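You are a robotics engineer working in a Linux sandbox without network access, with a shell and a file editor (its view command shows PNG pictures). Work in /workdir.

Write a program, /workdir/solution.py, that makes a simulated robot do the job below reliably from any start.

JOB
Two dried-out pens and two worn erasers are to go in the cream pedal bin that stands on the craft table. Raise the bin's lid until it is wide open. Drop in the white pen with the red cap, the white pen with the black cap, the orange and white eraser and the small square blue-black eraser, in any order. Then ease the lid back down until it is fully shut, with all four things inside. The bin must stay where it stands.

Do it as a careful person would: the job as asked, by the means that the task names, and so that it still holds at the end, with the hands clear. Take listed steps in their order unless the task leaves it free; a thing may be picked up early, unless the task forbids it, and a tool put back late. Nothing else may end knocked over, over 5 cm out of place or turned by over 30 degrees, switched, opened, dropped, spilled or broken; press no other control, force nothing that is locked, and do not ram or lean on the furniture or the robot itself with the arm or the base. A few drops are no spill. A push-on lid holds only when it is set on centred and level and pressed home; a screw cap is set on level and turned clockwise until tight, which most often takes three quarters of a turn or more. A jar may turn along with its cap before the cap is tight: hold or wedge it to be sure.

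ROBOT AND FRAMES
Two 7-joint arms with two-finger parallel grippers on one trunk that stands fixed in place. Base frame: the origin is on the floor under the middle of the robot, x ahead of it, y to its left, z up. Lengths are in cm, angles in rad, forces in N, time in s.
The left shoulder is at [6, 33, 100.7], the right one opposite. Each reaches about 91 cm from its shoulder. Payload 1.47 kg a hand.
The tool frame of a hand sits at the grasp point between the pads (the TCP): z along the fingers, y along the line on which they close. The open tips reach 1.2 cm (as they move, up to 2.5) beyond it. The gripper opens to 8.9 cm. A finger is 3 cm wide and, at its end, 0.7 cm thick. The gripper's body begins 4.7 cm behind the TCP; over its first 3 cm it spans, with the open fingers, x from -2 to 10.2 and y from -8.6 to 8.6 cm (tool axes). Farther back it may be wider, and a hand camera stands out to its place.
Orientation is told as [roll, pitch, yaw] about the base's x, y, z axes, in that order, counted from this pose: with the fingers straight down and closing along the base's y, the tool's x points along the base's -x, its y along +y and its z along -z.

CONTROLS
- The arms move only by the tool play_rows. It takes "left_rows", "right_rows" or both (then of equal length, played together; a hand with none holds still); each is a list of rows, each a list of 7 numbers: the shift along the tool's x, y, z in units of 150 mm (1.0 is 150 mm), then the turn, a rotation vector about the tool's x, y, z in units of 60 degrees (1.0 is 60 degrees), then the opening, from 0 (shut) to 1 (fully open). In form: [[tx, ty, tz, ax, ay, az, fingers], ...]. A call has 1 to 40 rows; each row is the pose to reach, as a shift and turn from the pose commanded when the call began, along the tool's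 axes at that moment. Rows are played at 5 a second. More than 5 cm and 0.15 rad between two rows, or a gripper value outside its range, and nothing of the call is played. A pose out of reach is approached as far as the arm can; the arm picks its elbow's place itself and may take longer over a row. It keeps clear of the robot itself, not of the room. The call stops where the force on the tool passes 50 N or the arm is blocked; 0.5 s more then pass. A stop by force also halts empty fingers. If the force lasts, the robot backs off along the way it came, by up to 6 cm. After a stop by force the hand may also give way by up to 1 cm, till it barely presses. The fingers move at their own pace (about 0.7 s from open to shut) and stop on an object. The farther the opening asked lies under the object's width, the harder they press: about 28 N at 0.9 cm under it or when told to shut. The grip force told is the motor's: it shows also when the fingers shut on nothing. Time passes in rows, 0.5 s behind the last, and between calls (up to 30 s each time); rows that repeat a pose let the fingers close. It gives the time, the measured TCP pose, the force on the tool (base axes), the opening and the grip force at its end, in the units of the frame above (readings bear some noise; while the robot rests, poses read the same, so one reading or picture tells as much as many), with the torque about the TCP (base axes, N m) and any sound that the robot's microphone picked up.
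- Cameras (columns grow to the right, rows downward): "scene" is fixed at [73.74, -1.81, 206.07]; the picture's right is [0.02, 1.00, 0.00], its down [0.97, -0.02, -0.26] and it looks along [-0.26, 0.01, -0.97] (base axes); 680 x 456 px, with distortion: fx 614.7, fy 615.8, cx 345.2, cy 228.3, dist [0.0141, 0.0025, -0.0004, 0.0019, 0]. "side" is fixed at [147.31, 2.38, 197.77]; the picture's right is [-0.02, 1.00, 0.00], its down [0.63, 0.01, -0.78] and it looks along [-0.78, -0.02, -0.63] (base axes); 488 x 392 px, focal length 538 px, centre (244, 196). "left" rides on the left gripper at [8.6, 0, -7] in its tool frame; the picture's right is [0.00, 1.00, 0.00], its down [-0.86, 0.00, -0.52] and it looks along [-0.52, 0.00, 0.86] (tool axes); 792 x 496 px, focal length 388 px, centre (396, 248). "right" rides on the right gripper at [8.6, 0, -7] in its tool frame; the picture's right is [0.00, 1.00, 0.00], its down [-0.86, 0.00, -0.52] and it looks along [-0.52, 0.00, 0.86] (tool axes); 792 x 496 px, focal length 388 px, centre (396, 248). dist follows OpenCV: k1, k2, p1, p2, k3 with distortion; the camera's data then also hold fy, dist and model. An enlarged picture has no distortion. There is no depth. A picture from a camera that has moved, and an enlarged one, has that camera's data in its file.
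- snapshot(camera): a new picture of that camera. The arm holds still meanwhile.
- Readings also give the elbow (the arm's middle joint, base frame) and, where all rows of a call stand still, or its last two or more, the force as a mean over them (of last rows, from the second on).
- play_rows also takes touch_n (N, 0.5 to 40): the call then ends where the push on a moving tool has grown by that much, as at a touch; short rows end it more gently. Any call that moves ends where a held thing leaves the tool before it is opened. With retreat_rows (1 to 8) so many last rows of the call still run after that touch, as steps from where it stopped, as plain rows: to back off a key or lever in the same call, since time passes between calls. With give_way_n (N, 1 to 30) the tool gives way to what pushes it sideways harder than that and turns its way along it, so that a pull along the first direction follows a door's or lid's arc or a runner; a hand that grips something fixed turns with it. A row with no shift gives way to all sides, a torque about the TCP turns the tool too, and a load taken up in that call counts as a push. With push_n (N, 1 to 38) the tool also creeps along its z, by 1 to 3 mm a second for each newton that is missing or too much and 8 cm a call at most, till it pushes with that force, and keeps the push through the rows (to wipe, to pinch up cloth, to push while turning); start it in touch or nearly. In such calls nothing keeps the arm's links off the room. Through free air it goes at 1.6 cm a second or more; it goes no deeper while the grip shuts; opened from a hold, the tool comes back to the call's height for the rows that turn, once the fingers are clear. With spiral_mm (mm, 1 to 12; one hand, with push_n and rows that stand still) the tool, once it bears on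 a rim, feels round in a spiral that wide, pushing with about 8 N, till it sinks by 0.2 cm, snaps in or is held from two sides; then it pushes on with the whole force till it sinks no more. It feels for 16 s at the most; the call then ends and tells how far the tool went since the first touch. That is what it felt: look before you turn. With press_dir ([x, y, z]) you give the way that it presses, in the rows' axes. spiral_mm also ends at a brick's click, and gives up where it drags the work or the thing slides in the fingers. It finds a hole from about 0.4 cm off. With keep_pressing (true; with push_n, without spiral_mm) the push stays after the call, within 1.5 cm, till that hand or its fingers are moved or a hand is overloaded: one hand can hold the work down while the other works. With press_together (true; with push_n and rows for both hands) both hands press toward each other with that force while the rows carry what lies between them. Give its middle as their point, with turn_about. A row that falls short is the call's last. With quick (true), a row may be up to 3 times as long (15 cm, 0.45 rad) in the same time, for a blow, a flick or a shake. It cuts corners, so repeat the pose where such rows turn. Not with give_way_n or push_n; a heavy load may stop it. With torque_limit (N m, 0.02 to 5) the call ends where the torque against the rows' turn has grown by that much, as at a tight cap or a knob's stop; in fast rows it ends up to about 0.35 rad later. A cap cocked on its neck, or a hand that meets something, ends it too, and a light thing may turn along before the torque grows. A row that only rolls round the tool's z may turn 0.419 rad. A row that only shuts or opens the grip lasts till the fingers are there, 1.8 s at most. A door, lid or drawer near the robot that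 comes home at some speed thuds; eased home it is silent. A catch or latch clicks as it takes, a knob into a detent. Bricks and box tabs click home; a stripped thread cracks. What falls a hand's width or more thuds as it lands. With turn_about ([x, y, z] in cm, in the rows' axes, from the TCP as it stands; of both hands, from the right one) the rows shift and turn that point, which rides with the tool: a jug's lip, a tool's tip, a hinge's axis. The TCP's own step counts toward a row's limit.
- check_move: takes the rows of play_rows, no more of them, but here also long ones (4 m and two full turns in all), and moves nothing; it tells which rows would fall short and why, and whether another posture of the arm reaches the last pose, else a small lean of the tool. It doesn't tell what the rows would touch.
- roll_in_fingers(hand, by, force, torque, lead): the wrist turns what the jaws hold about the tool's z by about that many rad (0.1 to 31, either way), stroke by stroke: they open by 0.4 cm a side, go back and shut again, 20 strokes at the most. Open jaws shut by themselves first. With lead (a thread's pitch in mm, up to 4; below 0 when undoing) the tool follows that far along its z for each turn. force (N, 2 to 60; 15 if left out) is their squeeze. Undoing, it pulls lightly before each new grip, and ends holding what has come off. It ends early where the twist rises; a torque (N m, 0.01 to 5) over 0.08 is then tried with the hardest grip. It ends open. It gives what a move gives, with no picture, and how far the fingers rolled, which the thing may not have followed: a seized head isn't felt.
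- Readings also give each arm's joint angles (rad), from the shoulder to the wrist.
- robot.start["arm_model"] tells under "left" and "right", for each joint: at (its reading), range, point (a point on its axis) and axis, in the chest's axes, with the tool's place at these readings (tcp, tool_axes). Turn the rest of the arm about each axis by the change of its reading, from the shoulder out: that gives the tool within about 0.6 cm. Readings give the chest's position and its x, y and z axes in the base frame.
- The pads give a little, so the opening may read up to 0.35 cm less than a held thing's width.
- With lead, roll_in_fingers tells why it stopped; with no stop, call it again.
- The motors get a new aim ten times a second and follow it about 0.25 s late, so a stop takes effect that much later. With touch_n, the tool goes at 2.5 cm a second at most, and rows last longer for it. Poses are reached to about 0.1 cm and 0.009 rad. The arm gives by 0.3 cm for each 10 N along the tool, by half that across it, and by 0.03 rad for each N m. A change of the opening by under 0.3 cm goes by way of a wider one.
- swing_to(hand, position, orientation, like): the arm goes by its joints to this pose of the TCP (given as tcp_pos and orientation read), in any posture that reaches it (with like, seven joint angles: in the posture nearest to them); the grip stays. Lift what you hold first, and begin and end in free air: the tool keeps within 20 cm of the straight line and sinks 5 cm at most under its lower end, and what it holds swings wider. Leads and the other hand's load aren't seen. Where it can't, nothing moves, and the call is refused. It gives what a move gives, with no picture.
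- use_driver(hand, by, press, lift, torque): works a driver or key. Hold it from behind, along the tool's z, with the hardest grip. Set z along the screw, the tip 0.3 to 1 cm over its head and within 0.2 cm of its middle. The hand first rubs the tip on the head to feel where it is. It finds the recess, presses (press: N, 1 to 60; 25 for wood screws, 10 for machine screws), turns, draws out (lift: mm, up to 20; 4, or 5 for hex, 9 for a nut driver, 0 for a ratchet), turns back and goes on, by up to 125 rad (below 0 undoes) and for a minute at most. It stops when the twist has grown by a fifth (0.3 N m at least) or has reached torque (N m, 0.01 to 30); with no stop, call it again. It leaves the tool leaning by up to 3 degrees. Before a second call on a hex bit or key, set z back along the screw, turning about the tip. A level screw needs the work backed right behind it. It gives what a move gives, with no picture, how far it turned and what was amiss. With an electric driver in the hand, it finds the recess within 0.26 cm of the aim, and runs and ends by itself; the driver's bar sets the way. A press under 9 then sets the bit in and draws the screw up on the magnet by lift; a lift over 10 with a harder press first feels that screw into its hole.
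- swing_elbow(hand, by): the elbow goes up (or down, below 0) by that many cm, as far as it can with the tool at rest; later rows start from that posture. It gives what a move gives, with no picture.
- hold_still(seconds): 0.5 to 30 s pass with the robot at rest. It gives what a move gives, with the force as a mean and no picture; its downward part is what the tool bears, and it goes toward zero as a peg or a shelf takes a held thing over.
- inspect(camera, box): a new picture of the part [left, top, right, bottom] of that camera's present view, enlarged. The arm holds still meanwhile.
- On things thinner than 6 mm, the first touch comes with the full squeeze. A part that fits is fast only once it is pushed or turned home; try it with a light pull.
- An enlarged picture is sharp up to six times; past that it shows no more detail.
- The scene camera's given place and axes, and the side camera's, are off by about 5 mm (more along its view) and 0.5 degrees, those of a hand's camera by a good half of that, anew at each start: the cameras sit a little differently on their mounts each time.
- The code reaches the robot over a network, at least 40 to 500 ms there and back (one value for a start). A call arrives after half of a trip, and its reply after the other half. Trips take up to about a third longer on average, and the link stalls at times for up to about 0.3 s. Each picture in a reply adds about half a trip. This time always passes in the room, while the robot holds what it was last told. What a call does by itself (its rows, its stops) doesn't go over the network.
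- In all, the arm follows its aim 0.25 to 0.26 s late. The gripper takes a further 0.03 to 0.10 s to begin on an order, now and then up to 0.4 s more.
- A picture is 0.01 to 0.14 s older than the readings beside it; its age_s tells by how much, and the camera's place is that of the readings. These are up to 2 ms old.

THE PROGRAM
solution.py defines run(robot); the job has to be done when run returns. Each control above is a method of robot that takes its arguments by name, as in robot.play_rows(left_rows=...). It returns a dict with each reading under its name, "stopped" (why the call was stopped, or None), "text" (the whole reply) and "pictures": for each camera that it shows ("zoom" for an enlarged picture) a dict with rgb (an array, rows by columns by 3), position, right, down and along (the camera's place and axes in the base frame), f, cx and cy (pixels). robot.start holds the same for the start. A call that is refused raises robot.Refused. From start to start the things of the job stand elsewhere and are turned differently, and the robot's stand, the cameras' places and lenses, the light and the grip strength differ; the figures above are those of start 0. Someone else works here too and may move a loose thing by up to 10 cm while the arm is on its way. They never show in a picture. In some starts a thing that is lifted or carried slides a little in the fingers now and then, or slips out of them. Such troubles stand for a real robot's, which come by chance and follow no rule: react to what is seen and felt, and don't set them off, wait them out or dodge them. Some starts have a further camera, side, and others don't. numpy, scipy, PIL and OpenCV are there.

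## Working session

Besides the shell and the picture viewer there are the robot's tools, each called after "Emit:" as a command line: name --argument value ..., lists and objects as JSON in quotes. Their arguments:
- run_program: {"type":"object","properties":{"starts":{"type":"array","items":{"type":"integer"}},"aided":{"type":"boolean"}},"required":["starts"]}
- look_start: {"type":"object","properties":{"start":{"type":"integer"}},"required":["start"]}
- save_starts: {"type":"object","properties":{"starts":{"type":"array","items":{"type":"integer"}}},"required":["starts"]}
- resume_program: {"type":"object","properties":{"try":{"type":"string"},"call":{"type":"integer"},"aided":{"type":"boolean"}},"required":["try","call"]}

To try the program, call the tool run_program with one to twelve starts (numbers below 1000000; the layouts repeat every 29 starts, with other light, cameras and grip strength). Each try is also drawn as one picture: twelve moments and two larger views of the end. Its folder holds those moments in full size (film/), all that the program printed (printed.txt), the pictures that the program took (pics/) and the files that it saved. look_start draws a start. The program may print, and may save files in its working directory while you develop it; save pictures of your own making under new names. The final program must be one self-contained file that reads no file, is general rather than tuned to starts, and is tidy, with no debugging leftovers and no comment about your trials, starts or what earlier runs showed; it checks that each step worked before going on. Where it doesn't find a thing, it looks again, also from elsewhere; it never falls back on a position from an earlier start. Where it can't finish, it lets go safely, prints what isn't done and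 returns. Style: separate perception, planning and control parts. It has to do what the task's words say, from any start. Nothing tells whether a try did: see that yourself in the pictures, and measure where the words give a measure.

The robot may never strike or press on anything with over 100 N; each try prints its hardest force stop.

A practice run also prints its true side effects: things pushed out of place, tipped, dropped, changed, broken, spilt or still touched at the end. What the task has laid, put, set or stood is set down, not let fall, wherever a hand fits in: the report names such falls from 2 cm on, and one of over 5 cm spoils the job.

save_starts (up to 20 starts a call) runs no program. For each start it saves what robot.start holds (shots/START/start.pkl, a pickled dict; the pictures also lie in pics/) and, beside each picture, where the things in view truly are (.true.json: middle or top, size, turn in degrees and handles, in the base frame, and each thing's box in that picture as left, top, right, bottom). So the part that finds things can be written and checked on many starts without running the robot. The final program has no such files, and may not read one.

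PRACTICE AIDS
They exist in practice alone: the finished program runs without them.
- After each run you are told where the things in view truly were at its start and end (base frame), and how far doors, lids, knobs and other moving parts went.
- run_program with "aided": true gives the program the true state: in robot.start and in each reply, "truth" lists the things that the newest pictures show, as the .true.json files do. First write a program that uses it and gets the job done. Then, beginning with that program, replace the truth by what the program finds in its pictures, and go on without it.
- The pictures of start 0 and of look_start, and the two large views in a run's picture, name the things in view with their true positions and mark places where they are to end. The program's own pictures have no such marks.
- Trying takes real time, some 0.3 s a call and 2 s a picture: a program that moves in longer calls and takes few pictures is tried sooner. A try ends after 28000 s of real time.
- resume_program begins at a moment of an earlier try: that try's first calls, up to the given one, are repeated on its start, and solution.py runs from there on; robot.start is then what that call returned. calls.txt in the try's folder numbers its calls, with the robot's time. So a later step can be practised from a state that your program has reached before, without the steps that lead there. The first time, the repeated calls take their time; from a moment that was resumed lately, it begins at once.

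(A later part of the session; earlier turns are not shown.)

```bash
cd /workdir && cat src/b3_things.py
```

```text
# ---- The things on the table -----------------------------------------------------------
# A picture is laid flat on the table and each colour is told against the table's own colour
# nearby, which takes out light and colour cast. A thing shows by its coloured stretches, its
# outline and the bare table round it. The erasers are glossy, so their tops may glint.

COLOUR_AXES = np.array([[1 / 3, 1 / 3, 1 / 3], [2.0, -2.0, 0.0], [0.0, -2.5, 2.5]]).T   # light, red, blue
TINTS = {"white": [(0.5, -0.2, 0.65)],
         "black": [(-0.8, -0.15, 0.75)],
         "red": [(-0.3, 1.8, 0.8)],
         "orange": [(0.0, 0.9, -0.7), (0.2, 0.55, 0.05)]}
TABLE_AREA = np.array([(20.0, -75.0), (100.0, 75.0)])
CELL = 0.2
MAP_HEIGHT = 0.6          # of the map's plane over the table


def ramp(values, zero, one):
    return np.clip((values - zero) / (one - zero), 0, 1).astype(np.float32)


def table_front(views, bin_):
    """How far ahead the table begins: the long straight edge on which the views agree best."""
    xs = np.arange(TABLE_AREA[0, 0], bin_.x - 5.0, 0.25)
    lines, along = grid(xs, np.arange(-60.0, 61.0, 2.0), TABLE_Z), np.array([0.0, 1.0, 0.0])
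    fits = np.array([seen_edge_fit(view, view.slopes(max(1.0, 0.35 * view.scale(bin_.foot))), lines, along).mean(1)
                     for view in views])
    agreement = np.sqrt(cv2.dilate(fits, np.ones((1, 5))).clip(0)).sum(0)
    return xs[(agreement + fits.sum(0)).argmax()]


def usual_colour(colour, seen):
    """The median colour round each cell, over about a hand's length."""
    shrunk, share = (cv2.resize(image, None, fx=0.25, fy=0.25, interpolation=cv2.INTER_AREA)
                     for image in (colour, seen))
    shrunk = np.where(share[..., None] > 0.99, shrunk, np.nan)
    windows = np.lib.stride_tricks.sliding_window_view(
        np.pad(shrunk, ((7, 7), (7, 7), (0, 0)), constant_values=np.nan), (15, 15), (0, 1))
    ordered = np.sort(windows.reshape(*shrunk.shape, -1))
    middle = np.isfinite(ordered).sum(-1, keepdims=True) // 2
    median = np.nan_to_num(np.take_along_axis(ordered, middle, -1)[..., 0])
    return cv2.resize(median, colour.shape[1::-1])


def tint_map(change, tint):
    """How much each cell's colour differs from the table's in this way, from 0 to 1."""
    along = change @ unit(tint)
    return ramp(along / np.linalg.norm(tint), 0.2, 0.6) * ramp(along / (np.linalg.norm(change, axis=-1) + 1e-6), 0.55, 0.8)


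def edge_map(colour):
    """Each cell's edge as a vector: up to one long, and at twice the angle of the edge's normal."""
    smooth = cv2.GaussianBlur(colour, (0, 0), 0.6) * np.float32([1.0, 0.6, 0.6])
    by_x, by_y = (cv2.Sobel(smooth, -1, 1 - row, row, scale=0.3) for row in (1, 0))
    size = np.sqrt((by_x ** 2 + by_y ** 2).sum(-1)) + 1e-6
    doubled = np.dstack([(by_x ** 2 - by_y ** 2).sum(-1), (2 * by_x * by_y).sum(-1)])
    return doubled * (ramp(size, 0.04, 0.17) / size ** 2)[..., None]


class TableMap:
    """The table, or its part `near` a point, as one view shows it from straight above.

    A thing's poses are rows of x, y and yaw. What lies before the table's `front` counts as bare."""

    def __init__(self, view, bin_, front, near=None):
        area = TABLE_AREA if near is None else near[:2] + np.array([[-28.0], [28.0]])
        self.camera, self.corner, self.front = view.position, area[0], front
        points = grid(*(np.arange(low, high, CELL) for low, high in area.T), TABLE_Z + MAP_HEIGHT)
        pixels, self.places = view.project(points), points[..., :2]
        self.seen = (read(view.open_past(bin_bodies(bin_)), pixels) > 0.99).astype(np.float32)
        colour = (read(cv2.GaussianBlur(view.colour, (0, 0), 0.6), pixels) @ COLOUR_AXES).astype(np.float32)
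        change, edges = self._against_table(colour, ramp(points[..., :1], front + 0.5, front + 1.0))
        self.light = cv2.GaussianBlur(change[..., 0], (0, 0), 0.6)
        self.bare = ramp(np.linalg.norm(change * [0.4, 1, 1], axis=-1), 0.5, 0.25)
        self.tints = {name: np.max([tint_map(change, tint) for tint in tints], 0) for name, tints in TINTS.items()}
        self.edges = edges * cv2.erode(self.seen, np.ones((3, 3)))[..., None]

    def _against_table(self, colour, on_table):
        """How each cell's colour differs from the table's, and the edges."""
        return (colour - usual_colour(colour, self.seen * on_table[..., 0])) * on_table, edge_map(colour) * on_table

    def _cells(self, poses, along, across, height):
        """For each pose: where the map shows the grid of points `along` by `across` a thing, so high up on it."""
        along, across = (np.ravel(part) for part in np.meshgrid(along, across, indexing="ij"))
        x, y, yaw = (poses - [*self.camera[:2], 0]).T[..., None]
        swell = (self.camera[2] - TABLE_Z - MAP_HEIGHT) / (self.camera[2] - TABLE_Z - height)
        return (np.stack([(y + np.sin(yaw) * along + np.cos(yaw) * across) * swell,
                          (x + np.cos(yaw) * along - np.sin(yaw) * across) * swell], -1)
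                + (self.camera[:2] - self.corner)[::-1]) / CELL

    def _side_cells(self, kind, poses, quarter, out, along):
        """Like `_cells`, for points `out` from one side of the thing's outline and `along` it."""
        poses, reach = poses + [0, 0, quarter * np.pi / 2], (kind.width if quarter % 2 else kind.length) / 2
        faces_away = ((poses[:, :2] - self.camera[:2]) * heading(poses[:, 2])[:, :2]).sum(1, keepdims=True) > -reach
        return self._cells(poses, reach + np.array(out), along, kind.height * faces_away)

    def _mean(self, image, cells, unseen):
        seen = read(self.seen, cells)
        return (seen * read(image, cells) + (1 - seen) * unseen).mean(1)

    def _colour_score(self, kind, poses):
        scores = []
        for colour, begin, end in kind.parts:
            cells = self._cells(poses, np.linspace(begin + 0.3, end - 0.3, 8),
                                np.linspace(-1, 1, 3) * (kind.width / 2 - 0.3), kind.height / 2)
            in_sight = ramp(read(self.seen, cells).mean(1), 0.1, 0.4)
            scores.append(self._mean(self.tints[colour], cells, 0.45) * in_sight)
        return np.prod(scores, 0) ** (2 / len(scores))

    def _surround_score(self, kind, poses):
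        """One for bare table all round; less beside other things, least where a colour runs on."""
        apart = {colour: (1 - self.tints[colour]) * (0.55 + 0.45 * self.bare) for colour, *_ in kind.parts}
        scores = [self._mean(apart[colour], self._side_cells(kind, poses, quarter, (0.65, 1.05), strip), 0.75)
                  for quarter, colour, strip in kind.strips()]
        return np.sqrt(np.min(scores, 0)) * np.mean(scores, 0) ** 2

    def _outline_fits(self, kind, poses):
        """For each strip of the outline and each pose: how well it shows as an edge."""
        fits = []
        for quarter, _, strip in kind.strips():
            cells = self._side_cells(kind, poses, quarter, (-0.2, 0.0, 0.2), strip)
            fit = (read(self.edges, cells) * heading(2 * poses[:, 2:] + quarter * np.pi)[..., :2]).sum(-1)
            fit += 0.4 * (1 - read(self.seen, cells))
            fits.append(fit.reshape(len(poses), 3, -1).mean(2).max(1).clip(0, 1))
        return np.array(fits)

    def _glint_score(self, kind, poses):
        """Whether a block's top is plain, as it is where it mirrors a light."""
        spans = (np.linspace(-1, 1, 5) * (size / 2 - 0.55) for size in (kind.length, kind.width))
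        cells = self._cells(poses, *spans, kind.height)
        light = read(self.light, cells)
        rough = (light + light[:, ::-1]).std(1) / 2     # an even slope across the top cancels
        return ramp(rough, 0.11, 0.05) * read(self.seen, cells).min(1)

    def _scores(self, kind, poses):
        """For each pose: how much it looks as if the thing lay so, from 0 to 1."""
        score = self._colour_score(kind, poses)
        if kind.is_block:
            outline = self._outline_fits(kind, poses)
            score = np.maximum(np.sqrt(score), 0.8 * self._glint_score(kind, poses))
            score *= np.sqrt(outline.min(0)) * outline.mean(0)
        return kind.odds * score * self._surround_score(kind, poses)

    def _worth_a_try(self, kind, colour):
        """Cells round which enough of the table is bare."""
        if kind.is_block:
            return cv2.blur(self.bare, (31, 31)) > 0.45
        return (cv2.blur(self.bare, (31, 31)) > 0.3) & (cv2.blur(self.tints[colour], (25, 25)) < 0.7)

    def _first_guesses(self, kind):
        """Poses in which the thing's most telling part lies on a small patch like it."""
        colour, begin, end = next(part for part in kind.parts if part[0] != "white")
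        if kind.is_block:
            likely = cv2.blur(np.linalg.norm(self.edges, axis=-1), (21, 21)) > 0.25
        else:
            likely = cv2.blur(self.tints[colour] * self.seen, (5, 5)) > 0.45
        places = self.places[::2, ::2][(likely & self._worth_a_try(kind, colour))[::2, ::2]]
        yaws = np.arange(0, kind.symmetry, np.radians(5 if kind.is_pen else 15))
        middles = places[:, None] - (begin + end) / 2 * heading(yaws)[:, :2]
        poses = np.column_stack([middles.reshape(-1, 2), np.tile(yaws, len(places))])
        if kind.is_pen:
            return poses[read(self.tints["white"], self._cells(poses, 0, 0, MAP_HEIGHT))[:, 0] > 0.2]
        return poses

    def _settle(self, kind, pose):
        """The middle of the best poses near this one."""
        steps = np.array(list(product(range(-3, 4), repeat=3))) * [0.15, 0.15, 0.35 / kind.length]
        for _ in range(4):
            scores = self._scores(kind, pose + steps)
            pose = pose + np.average(steps, 0, np.maximum(scores - 0.8 * scores.max(), 1e-9))
        return Thing(kind, *pose, scores.max(), self._clutter(kind, pose))

    def _clutter(self, kind, pose):
        """Points on the outlines of other things near this pose."""
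        outlines = cv2.blur(np.linalg.norm(self.edges, axis=-1), (3, 3)) * (1 - cv2.erode(self.bare, np.ones((3, 3))))
        points = self.places[::2, ::2][outlines[::2, ::2] > 0.6]
        local = (points - pose[:2]) @ turn(UP * pose[2])[:2, :2]
        apart = (np.abs(local) - [kind.length / 2, kind.width / 2]).max(1)
        return points[(apart > 1.5) & (apart < 14.0) & (points[:, 0] > self.front + 2.0)]

    def find(self, kind):
        """Where the thing may lie, the likeliest place first."""
        poses, found = self._first_guesses(kind), []
        scores = self._scores(kind, poses) if len(poses) else np.zeros(1)
        while len(found) < 3 and scores.max() > 0.08:
            best = poses[scores.argmax()]
            found.append(self._settle(kind, best))
            scores[np.linalg.norm(poses[:, :2] - best[:2], axis=1) < 3.0] = 0
        return sorted(found, key=lambda thing: -thing.score)

    def shows(self, thing):
        """The share of the thing's place that is in sight."""
        spans = (np.linspace(-0.5, 0.5, 5) * (size + 1.0) for size in (thing.kind.length, thing.kind.width))
        return float(read(self.seen, self._cells(np.array([[thing.x, thing.y, thing.yaw]]), *spans, MAP_HEIGHT)).mean())


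def change_odds(before, after, bin_):
    """For each square cm of the table: the odds that a thing has come to it between two sets of fixed views."""
    points = grid(*(np.arange(low, high, 1.0) for low, high in TABLE_AREA.T), TABLE_Z + 1.5)
    changed, watched = np.zeros((2, *points.shape[:2]), np.float32)
    for old, new in zip(before, after):
        shown = old.open_past(bin_bodies(bin_)) * new.open_past(bin_bodies(bin_)) > 0.99
        change = cv2.GaussianBlur(new.colour - old.colour, (0, 0), 1.0)
        change = np.abs(change - np.median(change[shown], 0)).max(-1) * shown
        pixels = new.project(points)
        changed = np.maximum(changed, read(cv2.dilate(ramp(change, 0.12, 0.25), np.ones((3, 3))), pixels))
        watched = np.maximum(watched, read(shown.astype(np.float32), pixels))
    return np.maximum(cv2.dilate(changed, np.ones((5, 5))), 0.7 * (1 - cv2.erode(watched, np.ones((5, 5)))))


class ClutterMap(TableMap):
    """A map for things that have fallen, and may lie among other things, on them or over the table's edge.

    In place of bare table it asks for a clear outline, and for `odds` as from `change_odds`."""

    def __init__(self, view, bin_, front, near, odds):
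        super().__init__(view, bin_, front, near)
        self.odds = odds

    def _against_table(self, colour, on_table):
        """The table is the least blue of the large surfaces."""
        colours = colour[self.seen * on_table[..., 0] > 0.99]
        table = np.median(colours[colours[:, 2] <= np.percentile(colours[:, 2], 40)], 0) if len(colours) else 0.0
        return colour - table, edge_map(colour)

    def _odds_at(self, places):
        return read(self.odds, (places - TABLE_AREA[0])[..., ::-1])

    def _worth_a_try(self, kind, colour):
        return self._odds_at(self.places) > 0.3

    def _scores(self, kind, poses):
        """A raised thing looks longer, so only a block's ends have to show."""
        score, outline = self._colour_score(kind, poses), self._outline_fits(kind, poses)
        if kind.is_block:
            score = np.maximum(np.sqrt(score), 0.8 * self._glint_score(kind, poses)) * np.sqrt(outline.min(0))
        else:
            outline = outline[2:]
        return kind.odds * self._odds_at(poses[:, :2]) * (poses[:, 0] > self.front) * score * outline.mean(0) ** 1.5


LIKELY, SURE, PLAIN = 0.35, 0.5, 0.7      # scores: worth a look, good enough to grip, beyond doubt


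class Sightings:
    """Where the things that are still out may lie; newer pictures overrule older ones."""

    def __init__(self):
        self.shapes = set(KINDS)
        self.things, self.refuted = [], []
        self.last_places = {}

    def take_in(self, table):
        """Forgets what the map shows to be gone, and adds and gives what it shows."""
        found = []
        for thing in sorted((thing for shape in self.shapes for thing in table.find(shape)), key=lambda t: -t.score):
            if thing.score > LIKELY and not any(better.covers(thing) for better in found):
                found.append(thing)
        self.things = found + [thing for thing in self.things if table.shows(thing) < 0.9]
        self.last_places.update({thing.kind.name: thing.middle for thing in found[::-1] if self._is_sure(thing)})
        return found

    def _is_sure(self, thing):
        doubted = any(old.kind.name == thing.kind.name and old.distance(thing) < 2.5 for old in self.refuted)
        return thing.score > (PLAIN if doubted else SURE)

    def of(self, kind):
        return sorted((thing for thing in self.things if thing.kind.name == kind.name), key=lambda t: -t.score)

    def sure(self, kind):
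        return next(filter(self._is_sure, self.of(kind)), None)

    def likely(self, kind):
        """The best sighting near the place where the thing is last known to have been."""
        place = self.last_places.get(kind.name, np.inf)
        return next((thing for thing in self.of(kind) if np.linalg.norm(thing.middle - place) < 15.0), None)

    def confirm(self, thing, table):
        """The thing as a close look shows it, which may be elsewhere by now; or None."""
        needed = SURE if thing.score > SURE else LIKELY
        seen = next((new for new in self.take_in(table) if new.kind.name == thing.kind.name
                     and new.score > (needed if new.distance(thing) < 2.5 else SURE)), None)
        self.things = [old for old in self.things if old is not thing]
        if seen is None:
            self.refuted.append(thing)
            return None
        self.forget(thing.kind)
        self.things.append(seen)
        return replace(seen, yaw=thing.yaw + wrapped(seen.yaw - thing.yaw, seen.kind.symmetry))

    def forget(self, kind):
        self.things = [thing for thing in self.things if thing.kind.name != kind.name]

    def note_gone(self, kind):
        self.forget(kind)
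        self.shapes = {shape for shape in self.shapes if shape.name != kind.name}

    def note_fall(self, kind, place):
        """The thing has left the fingers over this place, and may have landed on its edge."""
        self.note_gone(kind)
        self.shapes |= {kind, kind.on_edge()}
        self.last_places[kind.name] = np.array([*place[:2], TABLE_Z])
```

```bash
cd /workdir && cat src/g_job.py
```

```text
def other_hand(hand):
    return HANDS[1 - HANDS.index(hand)]


class Pilot:
    """Takes one arm at a time from place to place by clear ways, while the other is parked."""

    def __init__(self, driver, bin_):
        self.driver, self.bin = driver, bin_
        self.loads = dict.fromkeys(HANDS)
        self.rng = np.random.default_rng(0)

    def space(self, hand):
        driver = self.driver
        return Space(driver.arms[hand], self.bin, driver.hull(other_hand(hand)),
                     hand_spheres(driver.opening(hand), self.loads[hand]))

    def plans(self, planner, *arguments):
        """The planner's best plans for either arm."""
        plans = []
        for hand in HANDS:
            other = self.driver.arms[other_hand(hand)]
            space = replace(self.space(hand), other_arm=other.hull(parking_posture(other, self.bin), FULL_OPENING))
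            plans += planner(space, self.driver.joints(hand), *arguments, self.rng)[:3]
        return sorted(plans, key=lambda plan: plan.cost)[:4]

    def has_lost_load(self, hand):
        return self.loads[hand] is not None and self.driver.opening(hand) < EMPTY_GRIP

    def travel(self, hand, goal, keep=None):
        """Takes the arm to this posture. False where there is no way, or the move was stopped."""
        driver = self.driver
        for _ in range(4):
            space = self.space(hand)
            if space.arm.agility(driver.joints(hand))[0] < 0.03:
                driver.line(hand, *bent_pose(space, driver.joints(hand)), touch=6)
            path = plan_travel(space, driver.joints(hand), goal, self.rng, keep)
            if path is None:
                return False
            while path:
                count = stretch_by_rows(space, driver.joints(hand), path)
                if not count:
                    break
                arrived = driver.glide(hand, path[:count])
                if arrived:
                    driver.set_elbow(hand, path[count - 1])
                if driver.readings["stopped"] or self.has_lost_load(hand):
                    return False
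                if not arrived:
                    break
                path = path[count:]
            if not path and space.arm.apart(driver.joints(hand), goal) < 4.5:
                return True
        return False

    def park(self, *hands):
        for hand in hands:
            arm = self.driver.arms[hand]
            goal = parking_posture(arm, self.bin)
            parked = arm.apart(self.driver.joints(hand), goal) < 4.5 or self.travel(hand, goal)
            if not (parked or self.travel(hand, arm.turned_out([0.6])[0]) or self.travel(hand, goal)):
                raise Trouble(f"the {hand} arm finds no way aside")

    def reach(self, plan, opening=None):
        """Takes the plan's arm to its posture. The fingers close before the way, and open after it."""
        driver, hand = self.driver, plan.hand
        self.park(other_hand(hand))
        if opening is not None and opening < driver.opening(hand):
            driver.grip(hand, opening)
        if not self.travel(hand, plan.posture):
            return False
        return opening is None or opening == driver.asked_opening[hand] or driver.grip(hand, opening)

    def look_at(self, target, distance, around):
        """A hand's view of the target, or None."""
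        plan = next(filter(self.reach, self.plans(plan_look, target, distance, around)), None)
        return plan and self.driver.look(plan.hand)

    def look_from_afar(self):
        self.park(*HANDS)
        return [self.driver.look(camera) for camera in self.driver.fixed_cameras]


def find_bin(driver):
    """The shut bin, and the views that show it. Where the first ones don't, the arms make way for more."""
    views = driver.first_views
    for angle in (0.4, 0.8, None):
        bin_ = spot_bin(views, 0.0)
        if bin_:
            return measure_bin(views, bin_)[0], views
        if angle is None:
            raise Trouble("the bin was not found")
        for hand in HANDS:
            driver.glide(hand, joint_line(driver.joints(hand), driver.arms[hand].turned_out([angle])[0]))
        views = [driver.look(camera) for camera in (*driver.fixed_cameras, *HANDS)]


class LidWork:
    """Measures how the bin stands, and raises and shuts its lid by the tab."""

    def __init__(self, pilot):
        self.pilot, self.driver = pilot, pilot.driver
        self.as_left = None   # the bin as the scene camera had it after the lid was last moved

    def measure(self, views):
        """Adds close looks to these views till they leave no doubt where the tab is."""
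        pilot, views, looked_toward, lead = self.pilot, list(views), [], 0.0
        for side in (-0.8, 0.8, 0.0, -1.6, 1.6, np.pi):
            bin_ = pilot.bin
            target = bin_.hinge + (bin_.axes @ [6.0, 0.0, 8.0] if bin_.lid else bin_.axes @ [21.0, 0.0, 5.0])
            view = pilot.look_at(target, 38.0 if bin_.lid else 28.0, bin_.yaw + side)
            if view:
                views.append(view)
                looked_toward.append(bin_.yaw)
                pilot.bin, lead = measure_bin(views, bin_)
            if lead > 0.8 and (np.abs(wrapped(np.array(looked_toward) - pilot.bin.yaw)) < 0.3).sum() >= 2:
                return
        if lead < 0.2:
            raise Trouble("the lid's tab was not found")

    def measure_anew(self):
        pilot = self.pilot
        views = pilot.look_from_afar()
        pilot.bin = measure_bin(views, spot_bin(views, pilot.bin.lid) or pilot.bin)[0]
        self.measure(views)

    def has_moved(self):
        self.pilot.park(*HANDS)
        now = bin_as_seen(self.driver.look("scene"), self.pilot.bin)[0]
        return np.linalg.norm(now.foot - self.as_left.foot) > 0.6

    def set_to(self, goal):
        """Raises or shuts the lid, till a picture from above shows that it is there."""
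        pilot = self.pilot
        for attempt in range(4):
            if attempt or (self.as_left and self.has_moved()):
                self.measure_anew()
            self._guide(goal)
            pilot.park(*HANDS)
            view = self.driver.look("scene")
            angle = lid_angle(view, pilot.bin)
            pilot.bin = replace(pilot.bin, lid=LID_OPEN if angle else 0.0)
            self.as_left = bin_as_seen(view, pilot.bin)[0]
            if abs(angle - goal) < 0.25:
                return
        raise Trouble("the lid could not be " + ("raised" if goal else "shut"))

    def _guide(self, goal):
        """Sets the fingers round the tab and leads it along its arc; back again where it meets something."""
        pilot, driver, raising = self.pilot, self.driver, goal > 0
        angle = begin = LID_OPEN - goal
        plan = next((plan for plan in pilot.plans(plan_lid, raising)
                     if pilot.reach(plan, plan.opening(begin) + FORK_SPARE)
                     and lid_way_is_clear(pilot.space(plan.hand), driver.joints(plan.hand), plan, raising)), None)
        if plan is None:
            return
        if driver.line(plan.hand, *plan.pose(pilot.bin, begin), touch=4):
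            driver.grip(plan.hand, plan.opening(begin))
            angle = self._follow_arc(plan, begin, goal)
            if abs(angle - goal) > 0.05:
                angle = self._follow_arc(plan, angle, begin)
            driver.grip(plan.hand, plan.opening(angle) + FORK_SPARE)
        driver.line(plan.hand, *plan.pose(pilot.bin, angle, FORK_BACK_OFF), touch=8)
        pilot.bin = replace(pilot.bin, lid=LID_OPEN if angle > np.pi / 2 - 0.05 else 0.0)

    def _follow_arc(self, plan, begin, end):
        """Gives the angle that the fingers have come to. They ease the lid home with the tab pinched."""
        driver, bin_ = self.driver, self.pilot.bin
        shares, loose_end = np.linspace(0, 1, MOST_ROWS + 1)[1:], max(end, min(begin, CREEP_FROM))
        loose = begin + (loose_end - begin) * (1 - np.cos(np.pi * shares)) / 2
        stretches = [(angles, FORK_PLAY) for angles in np.split(loose, 8)]
        if loose_end > end:
            stretches += [([loose_end] * 2, FORK_PINCH), (loose_end + (CREEP_TO - loose_end) * shares, FORK_PINCH)]
        for angles, play in stretches:
            poses = [plan.pose(bin_, angle) for angle in angles]
            if not driver.play(plan.hand, poses, [plan.opening(angle, play) for angle in angles], touch=12):
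                angles, reached = np.linspace(begin, end, 95), driver.pose(plan.hand)[0]
                return min(angles, key=lambda angle: np.linalg.norm(plan.pose(bin_, angle)[0] - reached))
        return end


class Collector:
    """Finds the things on the table and drops them into the open bin."""

    def __init__(self, pilot):
        self.pilot, self.driver = pilot, pilot.driver
        self.front = table_front(self.driver.first_views, pilot.bin)
        self.sightings = Sightings()
        for view in self.driver.first_views:
            self.sightings.take_in(self._map(view))

    def _map(self, view, near=None):
        return TableMap(view, self.pilot.bin, self.front, near)

    def put_in(self, kind):
        """Tries till the thing is in the bin. False where it can't be found or taken."""
        pilot, tried, fell_over_bin = self.pilot, [], False
        for _ in range(8):
            thing = self._locate(kind) or (None if fell_over_bin else self.sightings.likely(kind))
            if thing is None:
                break
            fell_over_bin = False
            plans = pilot.plans(plan_pick, thing, tried)
            plan = next((plan for plan in plans if pilot.reach(plan, plan.grasp.opening)), None)
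            if plan is None:
                continue
            tried.append(plan.grasp.pose(thing)[1])
            thing = self._grip(plan, thing)
            if thing is None:
                continue
            if self._carry(plan, thing):
                self.sightings.note_gone(kind)
                return True
            place = self.sightings.last_places[kind.name]
            fell_over_bin = np.linalg.norm(place - pilot.bin.foot) < BIN_RADIUS + 2.0
        else:
            return False
        return fell_over_bin

    def _locate(self, kind):
        """A sure sighting of the thing. Where there is none, it looks from afar and then with the hands."""
        pilot, sightings = self.pilot, self.sightings
        if not sightings.sure(kind):
            for view in pilot.look_from_afar():
                sightings.take_in(self._map(view))
        last_place = sightings.last_places.get(kind.name, pilot.bin.foot)
        places = [last_place, *(thing.middle for thing in sightings.of(kind)[:3]), *survey_places(pilot.bin, last_place)]
        for place in places:
            outward = place - pilot.bin.foot
            if not sightings.sure(kind) and np.linalg.norm(outward) > BIN_RADIUS:
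                view = pilot.look_at(place, 36.0, np.arctan2(outward[1], outward[0]))
                if view:
                    sightings.take_in(self._map(view, place))
        return sightings.sure(kind)

    def _grip(self, plan, planned):
        """Goes down from the entry, looks twice on the way and grips. Gives the thing as gripped, or None."""
        pilot, driver, hand, grasp, thing = self.pilot, self.driver, plan.hand, plan.grasp, planned
        for here, onward in ((grasp.entry_back, LOOK_BACK), (LOOK_BACK, FEEL_BACK)):
            table = self._map(driver.look(hand), thing.middle)
            partly_hidden = thing is not planned and table.shows(thing) < 0.9
            seen = self.sightings.confirm(planned, table) or (partly_hidden and thing)
            if not (seen and grasp_still_fits(pilot.space(hand), driver.joints(hand), grasp, planned, seen, here)):
                break
            thing = seen
            if not driver.line(hand, *grasp.pose(thing, onward), touch=6):
                break
        else:
            driver.line(hand, *grasp.pose(thing), touch=6)
            if np.linalg.norm(driver.pose(hand)[0] - grasp.pose(thing)[0]) < 0.5:
                driver.grip(hand, 0.0, rows=3)
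                if grasp.holds(driver.opening(hand)):
                    return thing
                driver.grip(hand, grasp.opening)
            self.sightings.forget(thing.kind)
        driver.line(hand, *grasp.pose(thing, grasp.entry_back))
        return None

    def _carry(self, plan, thing):
        """Lifts the thing and drops it in the bin's mouth. True where it was heard to land there."""
        pilot, driver, hand, grasp = self.pilot, self.driver, plan.hand, plan.grasp
        pilot.loads[hand] = grasp.load(thing)
        driver.line(hand, *grasp.pose(thing, grasp.entry_back))
        if pilot.has_lost_load(hand):
            self._note_fall(hand, thing)
            driver.line(hand, *grasp.pose(thing, grasp.entry_back))
            return False
        lifted = driver.joints(hand)
        for careful, drop in product((True, False), plan.drops):
            keep = over_table(driver.arms[hand], lifted, drop.posture, self.front) if careful else None
            if pilot.travel(hand, drop.posture, keep):
                thuds = driver.thuds
                inside = driver.line(hand, drop.position, drop.axes, touch=6)
                if inside or pilot.has_lost_load(hand):
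                    driver.grip(hand, grasp.opening, rows=5)
                    self._note_fall(hand, thing)
                driver.line(hand, drop.entry, drop.axes)
                if pilot.loads[hand] is None:
                    return inside and driver.thuds > thuds
            if pilot.has_lost_load(hand):
                self._note_fall(hand, thing)
                return False
        self._put_back(plan, thing, lifted)
        return False

    def _note_fall(self, hand, thing):
        self.pilot.loads[hand] = None
        self.sightings.note_fall(thing.kind, self.driver.pose(hand)[0])

    def _put_back(self, plan, thing, lifted):
        """Sets the thing down where it lay, or else straight under the hand."""
        pilot, driver, hand = self.pilot, self.driver, plan.hand
        returned = pilot.travel(hand, lifted)
        above, axes = driver.aim[hand]
        position = plan.grasp.pose(thing)[0] if returned else np.array([*above[:2], TABLE_Z])
        if not pilot.has_lost_load(hand):
            driver.line(hand, position, axes, touch=4)
            driver.grip(hand, plan.grasp.opening)
        self._note_fall(hand, thing)
        driver.line(hand, above, axes)


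def run(robot):
    driver, left_out, shut = Driver(robot), list(KINDS), False
    try:
        bin_, views = find_bin(driver)
        pilot = Pilot(driver, bin_)
        lid = LidWork(pilot)
        lid.measure(views)
        collector = Collector(pilot)
        lid.set_to(LID_OPEN)
        for kind in KINDS * 2:
            if kind in left_out and collector.put_in(kind):
                left_out.remove(kind)
        lid.set_to(0.0)
        shut = True
    except Trouble as trouble:
        print(f"Stopped with empty hands: {trouble}.")
    for kind in left_out:
        print(f"Not done: the {kind.name} is not in the bin.")
    if not shut:
        print("Not done: the lid has not been shut on the things.")
    elif not left_out:
        print("Done: all four things are in the bin and its lid is shut.")
```

```bash
cd /workdir && cat src/e_plan2.py src/f_ctl.py
```

```text
# ---- Picking and dropping --------------------------------------------------------------

GRASP_SPARE = 2.4         # the fingers come down this much wider than the thing
TIP_HEIGHT = 0.15         # of the lowest finger corner over the table
LOOK_BACK = 9.0           # from the grasp, where the hand takes its last look
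FEEL_BACK = 6.0           # from the grasp, where the hand begins to feel its way
DROP_BACK = 9.0           # from the drop, where the hand comes and goes
PAD = np.array(list(product(np.linspace(-1.4, 1.4, 15), (0.0,), np.linspace(-2.0, 0.0, 11))))    # from its tip


class Grasp:
    """A way to take a thing, told relative to the thing so that it can follow a new sighting.

    The fingers close across the thing, turned by so many `quarter` turns. `shape` holds five shares,
    from -1 to 1, of the most that they stand askew, pitch, leave the middle, roll and come down narrower."""

    def __init__(self, kind, quarter, shape):
        self.kind, self.quarter, self.shape = kind, quarter, shape
        width, depth = (kind.length, kind.width) if quarter % 2 else (max(kind.width, kind.height), kind.length)
        self.skew, pitch, off = shape[:3] * [0.5 if kind.is_block else 0.7, 0.85, max(0.9, depth / 3)]
        cos, sin = np.cos(self.skew), np.abs(np.sin(self.skew))
        self.thinnest = kind.length if quarter % 2 else min(kind.width, kind.height)
        self.span = min((width + 2 * FINGER_HALF_WIDTH * sin) / cos, width * cos + depth * sin)
        self.opening = min(FULL_OPENING, round(2 * (self.span + GRASP_SPARE - abs(shape[4]))) / 2)
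        roll = shape[3] * (0.25 if kind.is_pen else 0.4) / (self.span + 1.9)      # both tips stay low on the thing
        self.axes = turn(UP * (quarter * np.pi / 2 + self.skew)) @ FINGERS_DOWN @ turn([0, pitch, 0]) @ turn([roll, 0, 0])
        self.grip_point = off * heading(quarter * np.pi / 2)
        self.shift = self.grip_point + self._over_grip_point(max(width - 0.3, 1.8))
        self.entry_back = (SAFE_Z - TABLE_Z + 1.0) / -self.axes[2, 2]     # from here the hand is over everything
        oddness = np.abs(shape) @ [1.0, 0.3, 0.6, 0.7, 0.5]
        self.cost = 0.3 * max(0, self.thinnest - kind.width) + 3 * pitch ** 2 + 3 * oddness * (1 + oddness)

    def _over_grip_point(self, shut):
        """Where the TCP stands, so that the tips pass just over the table and the pads' low part meets the thing."""
        drops = [np.abs(self.axes[2]) @ [FINGER_HALF_WIDTH, opening / 2 + FINGER_THICKNESS, tip_reach(opening)]
                 for opening in (shut, self.opening)]
        height = TIP_HEIGHT + max(drops)
        pad = (PAD + [0, 0, tip_reach(shut)]) @ self.axes.T
        touch = pad[pad[:, 2] <= max(0.8 * self.kind.height - height, pad[:, 2].min())].mean(0)
        return np.array([-touch[0], -touch[1], height])

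    def varied(self, spread, rng):
        change = spread * rng.normal(size=5) * (rng.random(5) < 0.5)
        return Grasp(self.kind, self.quarter, np.clip(self.shape + change, -1, 1))

    def holds(self, opening):
        """Whether the fingers stand as far apart as they do on the thing, flat or on its edge."""
        return self.thinnest - 0.6 < opening < self.span + 0.6

    def pose(self, thing, back=0.0):
        spin = turn(UP * thing.yaw)
        return [thing.x, thing.y, TABLE_Z] + spin @ (self.shift - back * self.axes[:, 2]), spin @ self.axes

    def gripped(self, thing):
        """The thing's spheres once the fingers have turned it square to themselves."""
        x, y, _ = thing.middle + (turn(UP * thing.yaw) - turn(UP * (thing.yaw + self.skew))) @ self.grip_point
        return replace(thing, x=x, y=y, yaw=thing.yaw + self.skew).spheres()

    def load(self, thing):
        """The gripped thing's spheres in the tool's axes."""
        (position, axes), spheres = self.pose(thing), self.gripped(thing)
        return np.column_stack([(spheres[:, :3] - position) @ axes, spheres[:, 3]])


def random_grasps(kind, count, rng):
    """Mostly plain grasps; along the thing too, where the fingers open that far."""
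    quarters = rng.choice([0, 2] if kind.is_pen else [0, 1, 2, 3], count)
    shapes = rng.uniform(-1, 1, (count, 5)) * (rng.random((count, 5)) < [0.3, 0.75, 0.3, 0.3, 0.1])
    return [Grasp(kind, quarter, shape) for quarter, shape in zip(quarters, shapes)]


def entry_poses(grasps, thing):
    return [np.array(part) for part in zip(*(grasp.pose(thing, grasp.entry_back) for grasp in grasps))]


def clutter_cost(grasp, thing):
    """How much the low parts of the hand, and the thing as it is turned, would stand over other things."""
    position, axes = grasp.pose(thing)
    hand = hand_spheres(grasp.opening)
    spheres = np.vstack([np.column_stack([position + hand[:, :3] @ axes.T, hand[:, 3]]),
                         grasp.gripped(thing) * [1, 1, 1, 0.3]])
    beside = np.linalg.norm(spheres[:, None, :2] - thing.clutter, axis=-1).min(1, initial=np.inf) - spheres[:, 3]
    weight = np.interp(spheres[:, 2] - spheres[:, 3] - TABLE_Z, [1.5, 3.0, 6.0, 10.0], [12.0, 5.0, 2.0, 0.0])
    return float((weight * np.clip(1.0 - beside, 0, 1.5)).max())


def rate_approach(space, q, grasps, thing, backs):
    """Follows the grasps through these distances (steps, N) from the thing. Over NO_WAY where that fails."""
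    arm = space.arm
    positions, axes = (np.array(part) for part in zip(*(grasp.pose(thing) for grasp in grasps)))
    openings, loads = np.array([grasp.opening for grasp in grasps]), np.array([grasp.gripped(thing) for grasp in grasps])
    load_gap = min(0.5 + thing.kind.width / 2, bin_distance(space.bin, thing.spheres()[:, :3]).min() - 0.1)
    worst, sound = np.full((len(q), 3), np.inf), np.ones(len(q), bool)
    for back in backs:
        shifts = -np.reshape(back, (-1, 1)) * axes[:, :, 2]
        q, good = track(arm, q, positions + shifts, axes)
        gap = np.empty(len(q))
        for opening in set(openings):
            low = replace(space, hand=hand_spheres(opening), hand_floor=TABLE_Z - 1.0)
            gap[openings == opening] = low.clearance(q[openings == opening])
        worst = np.minimum(worst, np.column_stack([gap, arm.range_left(q), arm.agility(q)]))
        sound &= good & (bin_distance(space.bin, loads[..., :3] + shifts[:, None]).min(1) > load_gap)
    cost = np.maximum(0, [2.0, 0.35, 0.08] - worst) @ [4, 10, 60]
    return cost + NO_WAY * (2 * ~sound + (worst[:, 0] < 0.5) + (worst[:, 2] < 0.025))


def grasp_still_fits(space, q, grasp, planned, seen, back):
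    """Whether a grasp that was planned for one sighting does for a newer one, from `back` on down."""
    return (seen.distance(planned) < 3.0 and abs(seen.yaw - planned.yaw) < 0.35
            and clutter_cost(grasp, seen) < clutter_cost(grasp, planned) + 5.0
            and rate_approach(space, q[None], [grasp], seen, np.linspace(back, 0, 7))[0] < NO_WAY)


@dataclass(frozen=True)
class DropPlan:
    cost: float
    entry: np.ndarray     # TCP over the bin
    position: np.ndarray  # TCP in the bin's mouth
    axes: np.ndarray
    posture: np.ndarray   # at the entry


def plan_drop(space, now, load, rng):
    """Ways for this arm to hold its load well inside the bin's mouth, the best first."""
    count, arm, bin_ = 700, space.arm, space.bin
    toward = np.arctan2(*(bin_.foot - arm.points[0])[1::-1]) + rng.normal(0, 0.7, count)
    lean = rng.uniform(0, 1.25, count)
    axes = (turn(heading(toward - np.pi / 2) * lean[:, None]) @ FINGERS_DOWN
            @ turn(UP * rng.uniform(-np.pi, np.pi, (count, 1))))
    height = rng.uniform(-7, 0, count) + 6 * np.maximum(0, lean - 0.6)
    middles = bin_.foot + UP * (RIM_Z - TABLE_Z + height[:, None]) + heading(bin_.yaw) * rng.uniform(0, 2.5, (count, 1))
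    positions = middles - axes @ load[:, :3].mean(0)
    entries = positions + DROP_BACK * unit(UP - axes[:, :, 2])
    side_by_side = np.flatnonzero(np.abs(axes[:, 2, 1]) < 0.5)     # else the load may stay on the lower finger
    q, index = postures_for(arm, now, entries[side_by_side], axes[side_by_side], rng, tries=3)
    if not len(q):
        return []
    index, at_entry, worst, sound = side_by_side[index], q, np.full((len(q), 3), np.inf), np.ones(len(q), bool)
    for share in np.linspace(0, 1, 4):
        q, good = track(arm, q, entries[index] + share * (positions - entries)[index], axes[index])
        worst = np.minimum(worst, np.column_stack([space.clearance(q), arm.range_left(q), arm.agility(q)]))
        sound &= good
    cost = (0.6 * posture_cost(arm, at_entry, now) + 0.15 * (height[index] + 7) + lean[index] ** 2
            + np.maximum(0, [3.0, 0.3, 0.05] - worst) @ [1.5, 10, 60])
    cost[~sound | (worst[:, 0] < 1.2) | (worst[:, 2] < 0.025)] = np.inf
    return [DropPlan(cost[i], entries[index[i]], positions[index[i]], axes[index[i]], at_entry[i])
            for i in np.argsort(cost)[:4] if np.isfinite(cost[i])]


@dataclass(frozen=True)
class PickPlan:
    cost: float
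    hand: str
    grasp: Grasp
    posture: np.ndarray   # at the entry, over the thing
    drops: list


def rate_grasps(space, now, q, grasps, thing, tried):
    """The cost of each grasp from its posture at the entry. Tool axes like those in `tried` cost more."""
    axes = entry_poses(grasps, thing)[1]
    backs = np.linspace(1, 0, 7)[:, None] * [grasp.entry_back for grasp in grasps]
    own = {grasp: grasp.cost + clutter_cost(grasp, thing) for grasp in set(grasps)}
    again = sum(3.0 * (np.linalg.norm(turn_vector(axes @ old.T), axis=1) < 0.3) for old in tried)
    return (rate_approach(space, q, grasps, thing, backs) + [own[grasp] for grasp in grasps] + again
            + 0.5 * posture_cost(space.arm, q, now))


def plan_pick(space, now, thing, tried, rng):
    """Ways for this arm to take the thing and bring it into the bin, the best first.

    Random grasps are rated, and the best ones are varied and rated again for a few rounds."""
    arm, grasps, rated = space.arm, random_grasps(thing.kind, 400, rng), []
    q, index = postures_for(arm, now, *entry_poses(grasps, thing), rng, tries=3)
    for _ in range(7 if len(q) else 0):
        grasps = [grasps[i] for i in index]
        cost = rate_grasps(space, now, q, grasps, thing, tried)
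        order = np.argsort(cost)[:30]
        rated += [(cost[i], grasps[i], q[i]) for i in order if cost[i] < NO_WAY]
        if cost.min() < 2.0:
            break
        parents, spreads = np.repeat(order, 8), np.tile(np.linspace(0, 1, 8), len(order))
        grasps = [grasps[i].varied(0.35 * spread, rng) for i, spread in zip(parents, spreads)]
        q, reached = arm.solve(q[parents] + 0.2 * spreads[:, None] * rng.normal(size=(len(parents), 7)),
                               *entry_poses(grasps, thing), steps=15, margin=RANGE_MARGIN + 0.1)
        q, index = q[reached], np.flatnonzero(reached)
    plans, chosen = [], []
    for cost, grasp, posture in sorted(rated, key=lambda entry: entry[0]):
        if len(plans) < 2 and len(chosen) < 6 and all(np.abs(posture - other).max() > 0.5 for other in chosen):
            chosen.append(posture)
            load = grasp.load(thing)
            drops = plan_drop(replace(space, hand=hand_spheres(grasp.opening, load)), posture, load, rng)
            plans += [PickPlan(cost + drops[0].cost, arm.hand, grasp, posture, drops)] if drops else []
    return plans


def over_table(arm, start, goal, front):
    """A test for postures on the way between these two: the hand doesn't swing out beyond the table."""
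    ends = arm.pose([start, goal])[0]

    def test(q):
        tcp = arm.pose(q)[0]
        return ((tcp[:, 0] > min(front + 7.0, ends[:, 0].min() - 2.0))
                & (np.abs(tcp[:, 1]) < np.abs(ends[:, 1]).max() + 12.0))
    return test


# ---- Looking and parking ---------------------------------------------------------------

@dataclass(frozen=True)
class LookPlan:
    cost: float
    hand: str
    posture: np.ndarray


def plan_look(space, now, target, distance, around, rng):
    """Postures in which the hand's camera faces the target past its fingers, steeply if it can.

    `around` is the direction from the target in which the camera should stand."""
    count, arm = 300, space.arm
    off, steep = rng.normal(0, 0.9, count), rng.uniform(0.6, 1.5, count)
    sights = -heading(around + off) * np.cos(steep)[:, None] - UP * np.sin(steep)[:, None]
    places = target - sights * distance * rng.uniform(0.85, 1.15, (count, 1))
    in_tool = tool_axes(turn([0, 0.12, 0]) @ HAND_CAMERA_ALONG, np.array([1.0, 0, 0]))
    axes = np.array([tool_axes(sight, rng.normal(size=3)) @ in_tool.T for sight in sights])
    q, index = postures_for(arm, now, places - axes @ HAND_CAMERA_PLACE, axes, rng, tries=2)
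    if not len(q):
        return []
    on_line = places[index, None] + np.linspace(0.15, 0.9, 6)[:, None] * (target - places[index])[:, None]
    unseen = sphere_gaps(on_line, np.full(6, 3.0), *arm.spheres(q, NO_SPHERES)).min((1, 2)) < 0
    unseen |= bin_distance(space.bin, on_line).min(1) < 0.3
    cost = 0.5 * posture_cost(arm, q, now) + 1.5 * off[index] ** 2 + 10 * np.maximum(0, 1.2 - steep[index]) ** 2
    cost[unseen | (space.clearance(q) < 4.0) | (arm.agility(q) < 0.06)] = np.inf
    return [LookPlan(cost[i], arm.hand, q[i]) for i in np.argsort(cost)[:4] if np.isfinite(cost[i])]


def survey_places(bin_, near):
    """Places to look at, round the bin and farther out on the table, those nearest to `near` first."""
    places = np.vstack([bin_.foot + 21.0 * ROUND[::8], grid([45.0, 72.0], [-46.0, 46.0], TABLE_Z).reshape(-1, 3)])
    return list(places[np.argsort(np.linalg.norm(places - near, axis=1))])


def parking_posture(arm, bin_):
    """The rest posture, turned outward till it is well clear of the open lid."""
    postures = arm.turned_out([0.35, 0.6, 0.85])
    gaps = Space(arm, replace(bin_, lid=LID_OPEN), NO_SPHERES, hand_spheres(FULL_OPENING)).clearance(postures)
    return postures[int(np.minimum(gaps, 5.0).argmax())]


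# ======================================================================================
# Control: moving the arms, and the steps of the job
# ======================================================================================

ROW_SHIFT, ROW_TURN = 15.0, np.radians(60.0)
MOST_ROWS = 40
EMPTY_GRIP = 0.6          # fingers that shut farther than this hold nothing


class Driver:
    """Moves the arms to poses in the base frame and keeps the latest readings."""

    def __init__(self, robot):
        self.robot = robot
        self.readings = dict(robot.start)
        self.arms = {hand: Arm(robot.start, hand) for hand in HANDS}
        self.aim = {hand: self.pose(hand) for hand in HANDS}
        self.asked_opening = dict.fromkeys(HANDS, FULL_OPENING)
        self.thuds = 0
        pictures = robot.start["pictures"]
        self.fixed_cameras = [camera for camera in ("side", "scene") if camera in pictures]
        self.camera_errors = {hand: camera_error(View(pictures[hand], NO_SPHERES), *self.pose(hand)) for hand in HANDS}
        self.first_views = [self._view(camera, pictures[camera]) for camera in (*self.fixed_cameras, *HANDS)]

    def pose(self, hand):
        axes = Rotation.from_euler("xyz", self.readings[hand + "_orientation"]).as_matrix() @ FINGERS_DOWN
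        return np.array(self.readings[hand + "_tcp_pos"]), axes

    def joints(self, hand):
        return np.array(self.readings[hand + "_joint angles"])

    def opening(self, hand):
        return self.readings[hand + "_gripper_width"]

    def hull(self, hand):
        return self.arms[hand].hull(self.joints(hand), self.opening(hand))

    def _view(self, camera, picture):
        view = View(picture, np.vstack([self.hull(hand) for hand in HANDS]))
        if camera in HANDS:
            view.position += self.pose(camera)[1] @ self.camera_errors[camera]
        return view

    def look(self, camera):
        return self._view(camera, self.robot.snapshot(camera=camera)["pictures"][camera])

    def _arrived(self, hand, reply, position, axes):
        """Takes in a move's reply, and tells whether the tool is where it was sent."""
        self.readings.update(reply)
        self.thuds += "thud" in reply["text"]
        now = self.pose(hand)
        arrived = (not reply["stopped"] and np.linalg.norm(now[0] - position) < 0.5
                   and np.linalg.norm(turn_vector(now[1].T @ axes)) < 0.035)
        self.aim[hand] = (position, axes) if arrived else now
        return arrived

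    def play(self, hand, poses, openings=None, touch=None):
        """Plays one row for each pose. False where the move was stopped or fell short."""
        openings = np.broadcast_to(self.asked_opening[hand] if openings is None else openings, len(poses))
        options = {} if touch is None else {"touch_n": touch}
        for first in range(0, len(poses), MOST_ROWS):
            part = list(zip(poses, openings))[first:first + MOST_ROWS]
            origin, frame = self.aim[hand]
            rows = [[*((position - origin) @ frame / ROW_SHIFT), *(turn_vector(frame.T @ axes) / ROW_TURN),
                     np.clip(opening / FULL_OPENING, 0, 1)] for (position, axes), opening in part]
            try:
                reply = self.robot.play_rows(**{hand + "_rows": np.array(rows).tolist()}, **options)
            except self.robot.Refused:
                return False
            self.asked_opening[hand] = part[-1][1]
            if not self._arrived(hand, reply, *part[-1][0]):
                return False
        return True

    def line(self, hand, position, axes, step=2.5, touch=None):
        """A straight move that starts and ends gently."""
        origin, frame = self.aim[hand]
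        spin = turn_vector(frame.T @ axes)
        count = int(1.6 * max(np.linalg.norm(position - origin) / step, np.linalg.norm(spin) / 0.12)) + 1
        shares = (1 - np.cos(np.linspace(0, np.pi, count + 1)[1:])) / 2
        return self.play(hand, [(origin + s * (position - origin), frame @ turn(s * spin)) for s in shares], touch=touch)

    def grip(self, hand, opening, rows=2):
        return self.play(hand, [self.aim[hand]] * rows, opening)

    def glide(self, hand, postures):
        """Leads the tool through the poses of these closely spaced postures, starting and ending gently."""
        arm, postures = self.arms[hand], np.vstack([self.joints(hand), postures])
        positions, axes = arm.pose(postures)
        rows = np.maximum(np.linalg.norm(np.diff(positions, axis=0), axis=1) / 4.0,
                          np.linalg.norm(turn_vector(axes[1:] @ axes[:-1].transpose(0, 2, 1)), axis=1) / 0.125)
        marks = np.r_[0, np.cumsum(rows + 0.05)]
        count = int(marks[-1]) + 3
        speeds = np.minimum(1.0, 0.35 * np.minimum(np.arange(count) + 1, count - np.arange(count)))
        stops = marks[-1] * np.cumsum(speeds) / speeds.sum()
        stations = np.column_stack([np.interp(stops, marks, joint) for joint in postures.T])
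        return self.play(hand, list(zip(*arm.pose(stations))))

    def set_elbow(self, hand, posture):
        """Takes the arm toward this posture while the tool stays in place."""
        arm, aim = self.arms[hand], self.aim[hand]
        if np.abs(self.joints(hand) - posture).max() < 0.07:
            return
        heights, droops = arm.elbow([self.joints(hand), posture])
        try:
            if droops.max() > 2.0 and abs(heights[1] - heights[0]) > 0.8:
                reply = self.robot.swing_elbow(hand=hand, by=float(heights[1] - heights[0]))
            else:
                reply = self.robot.swing_to(hand=hand, position=self.readings[hand + "_tcp_pos"],
                                            orientation=self.readings[hand + "_orientation"], like=posture.tolist())
                aim = self.pose(hand)
        except self.robot.Refused:
            return
        self._arrived(hand, reply, *aim)
```

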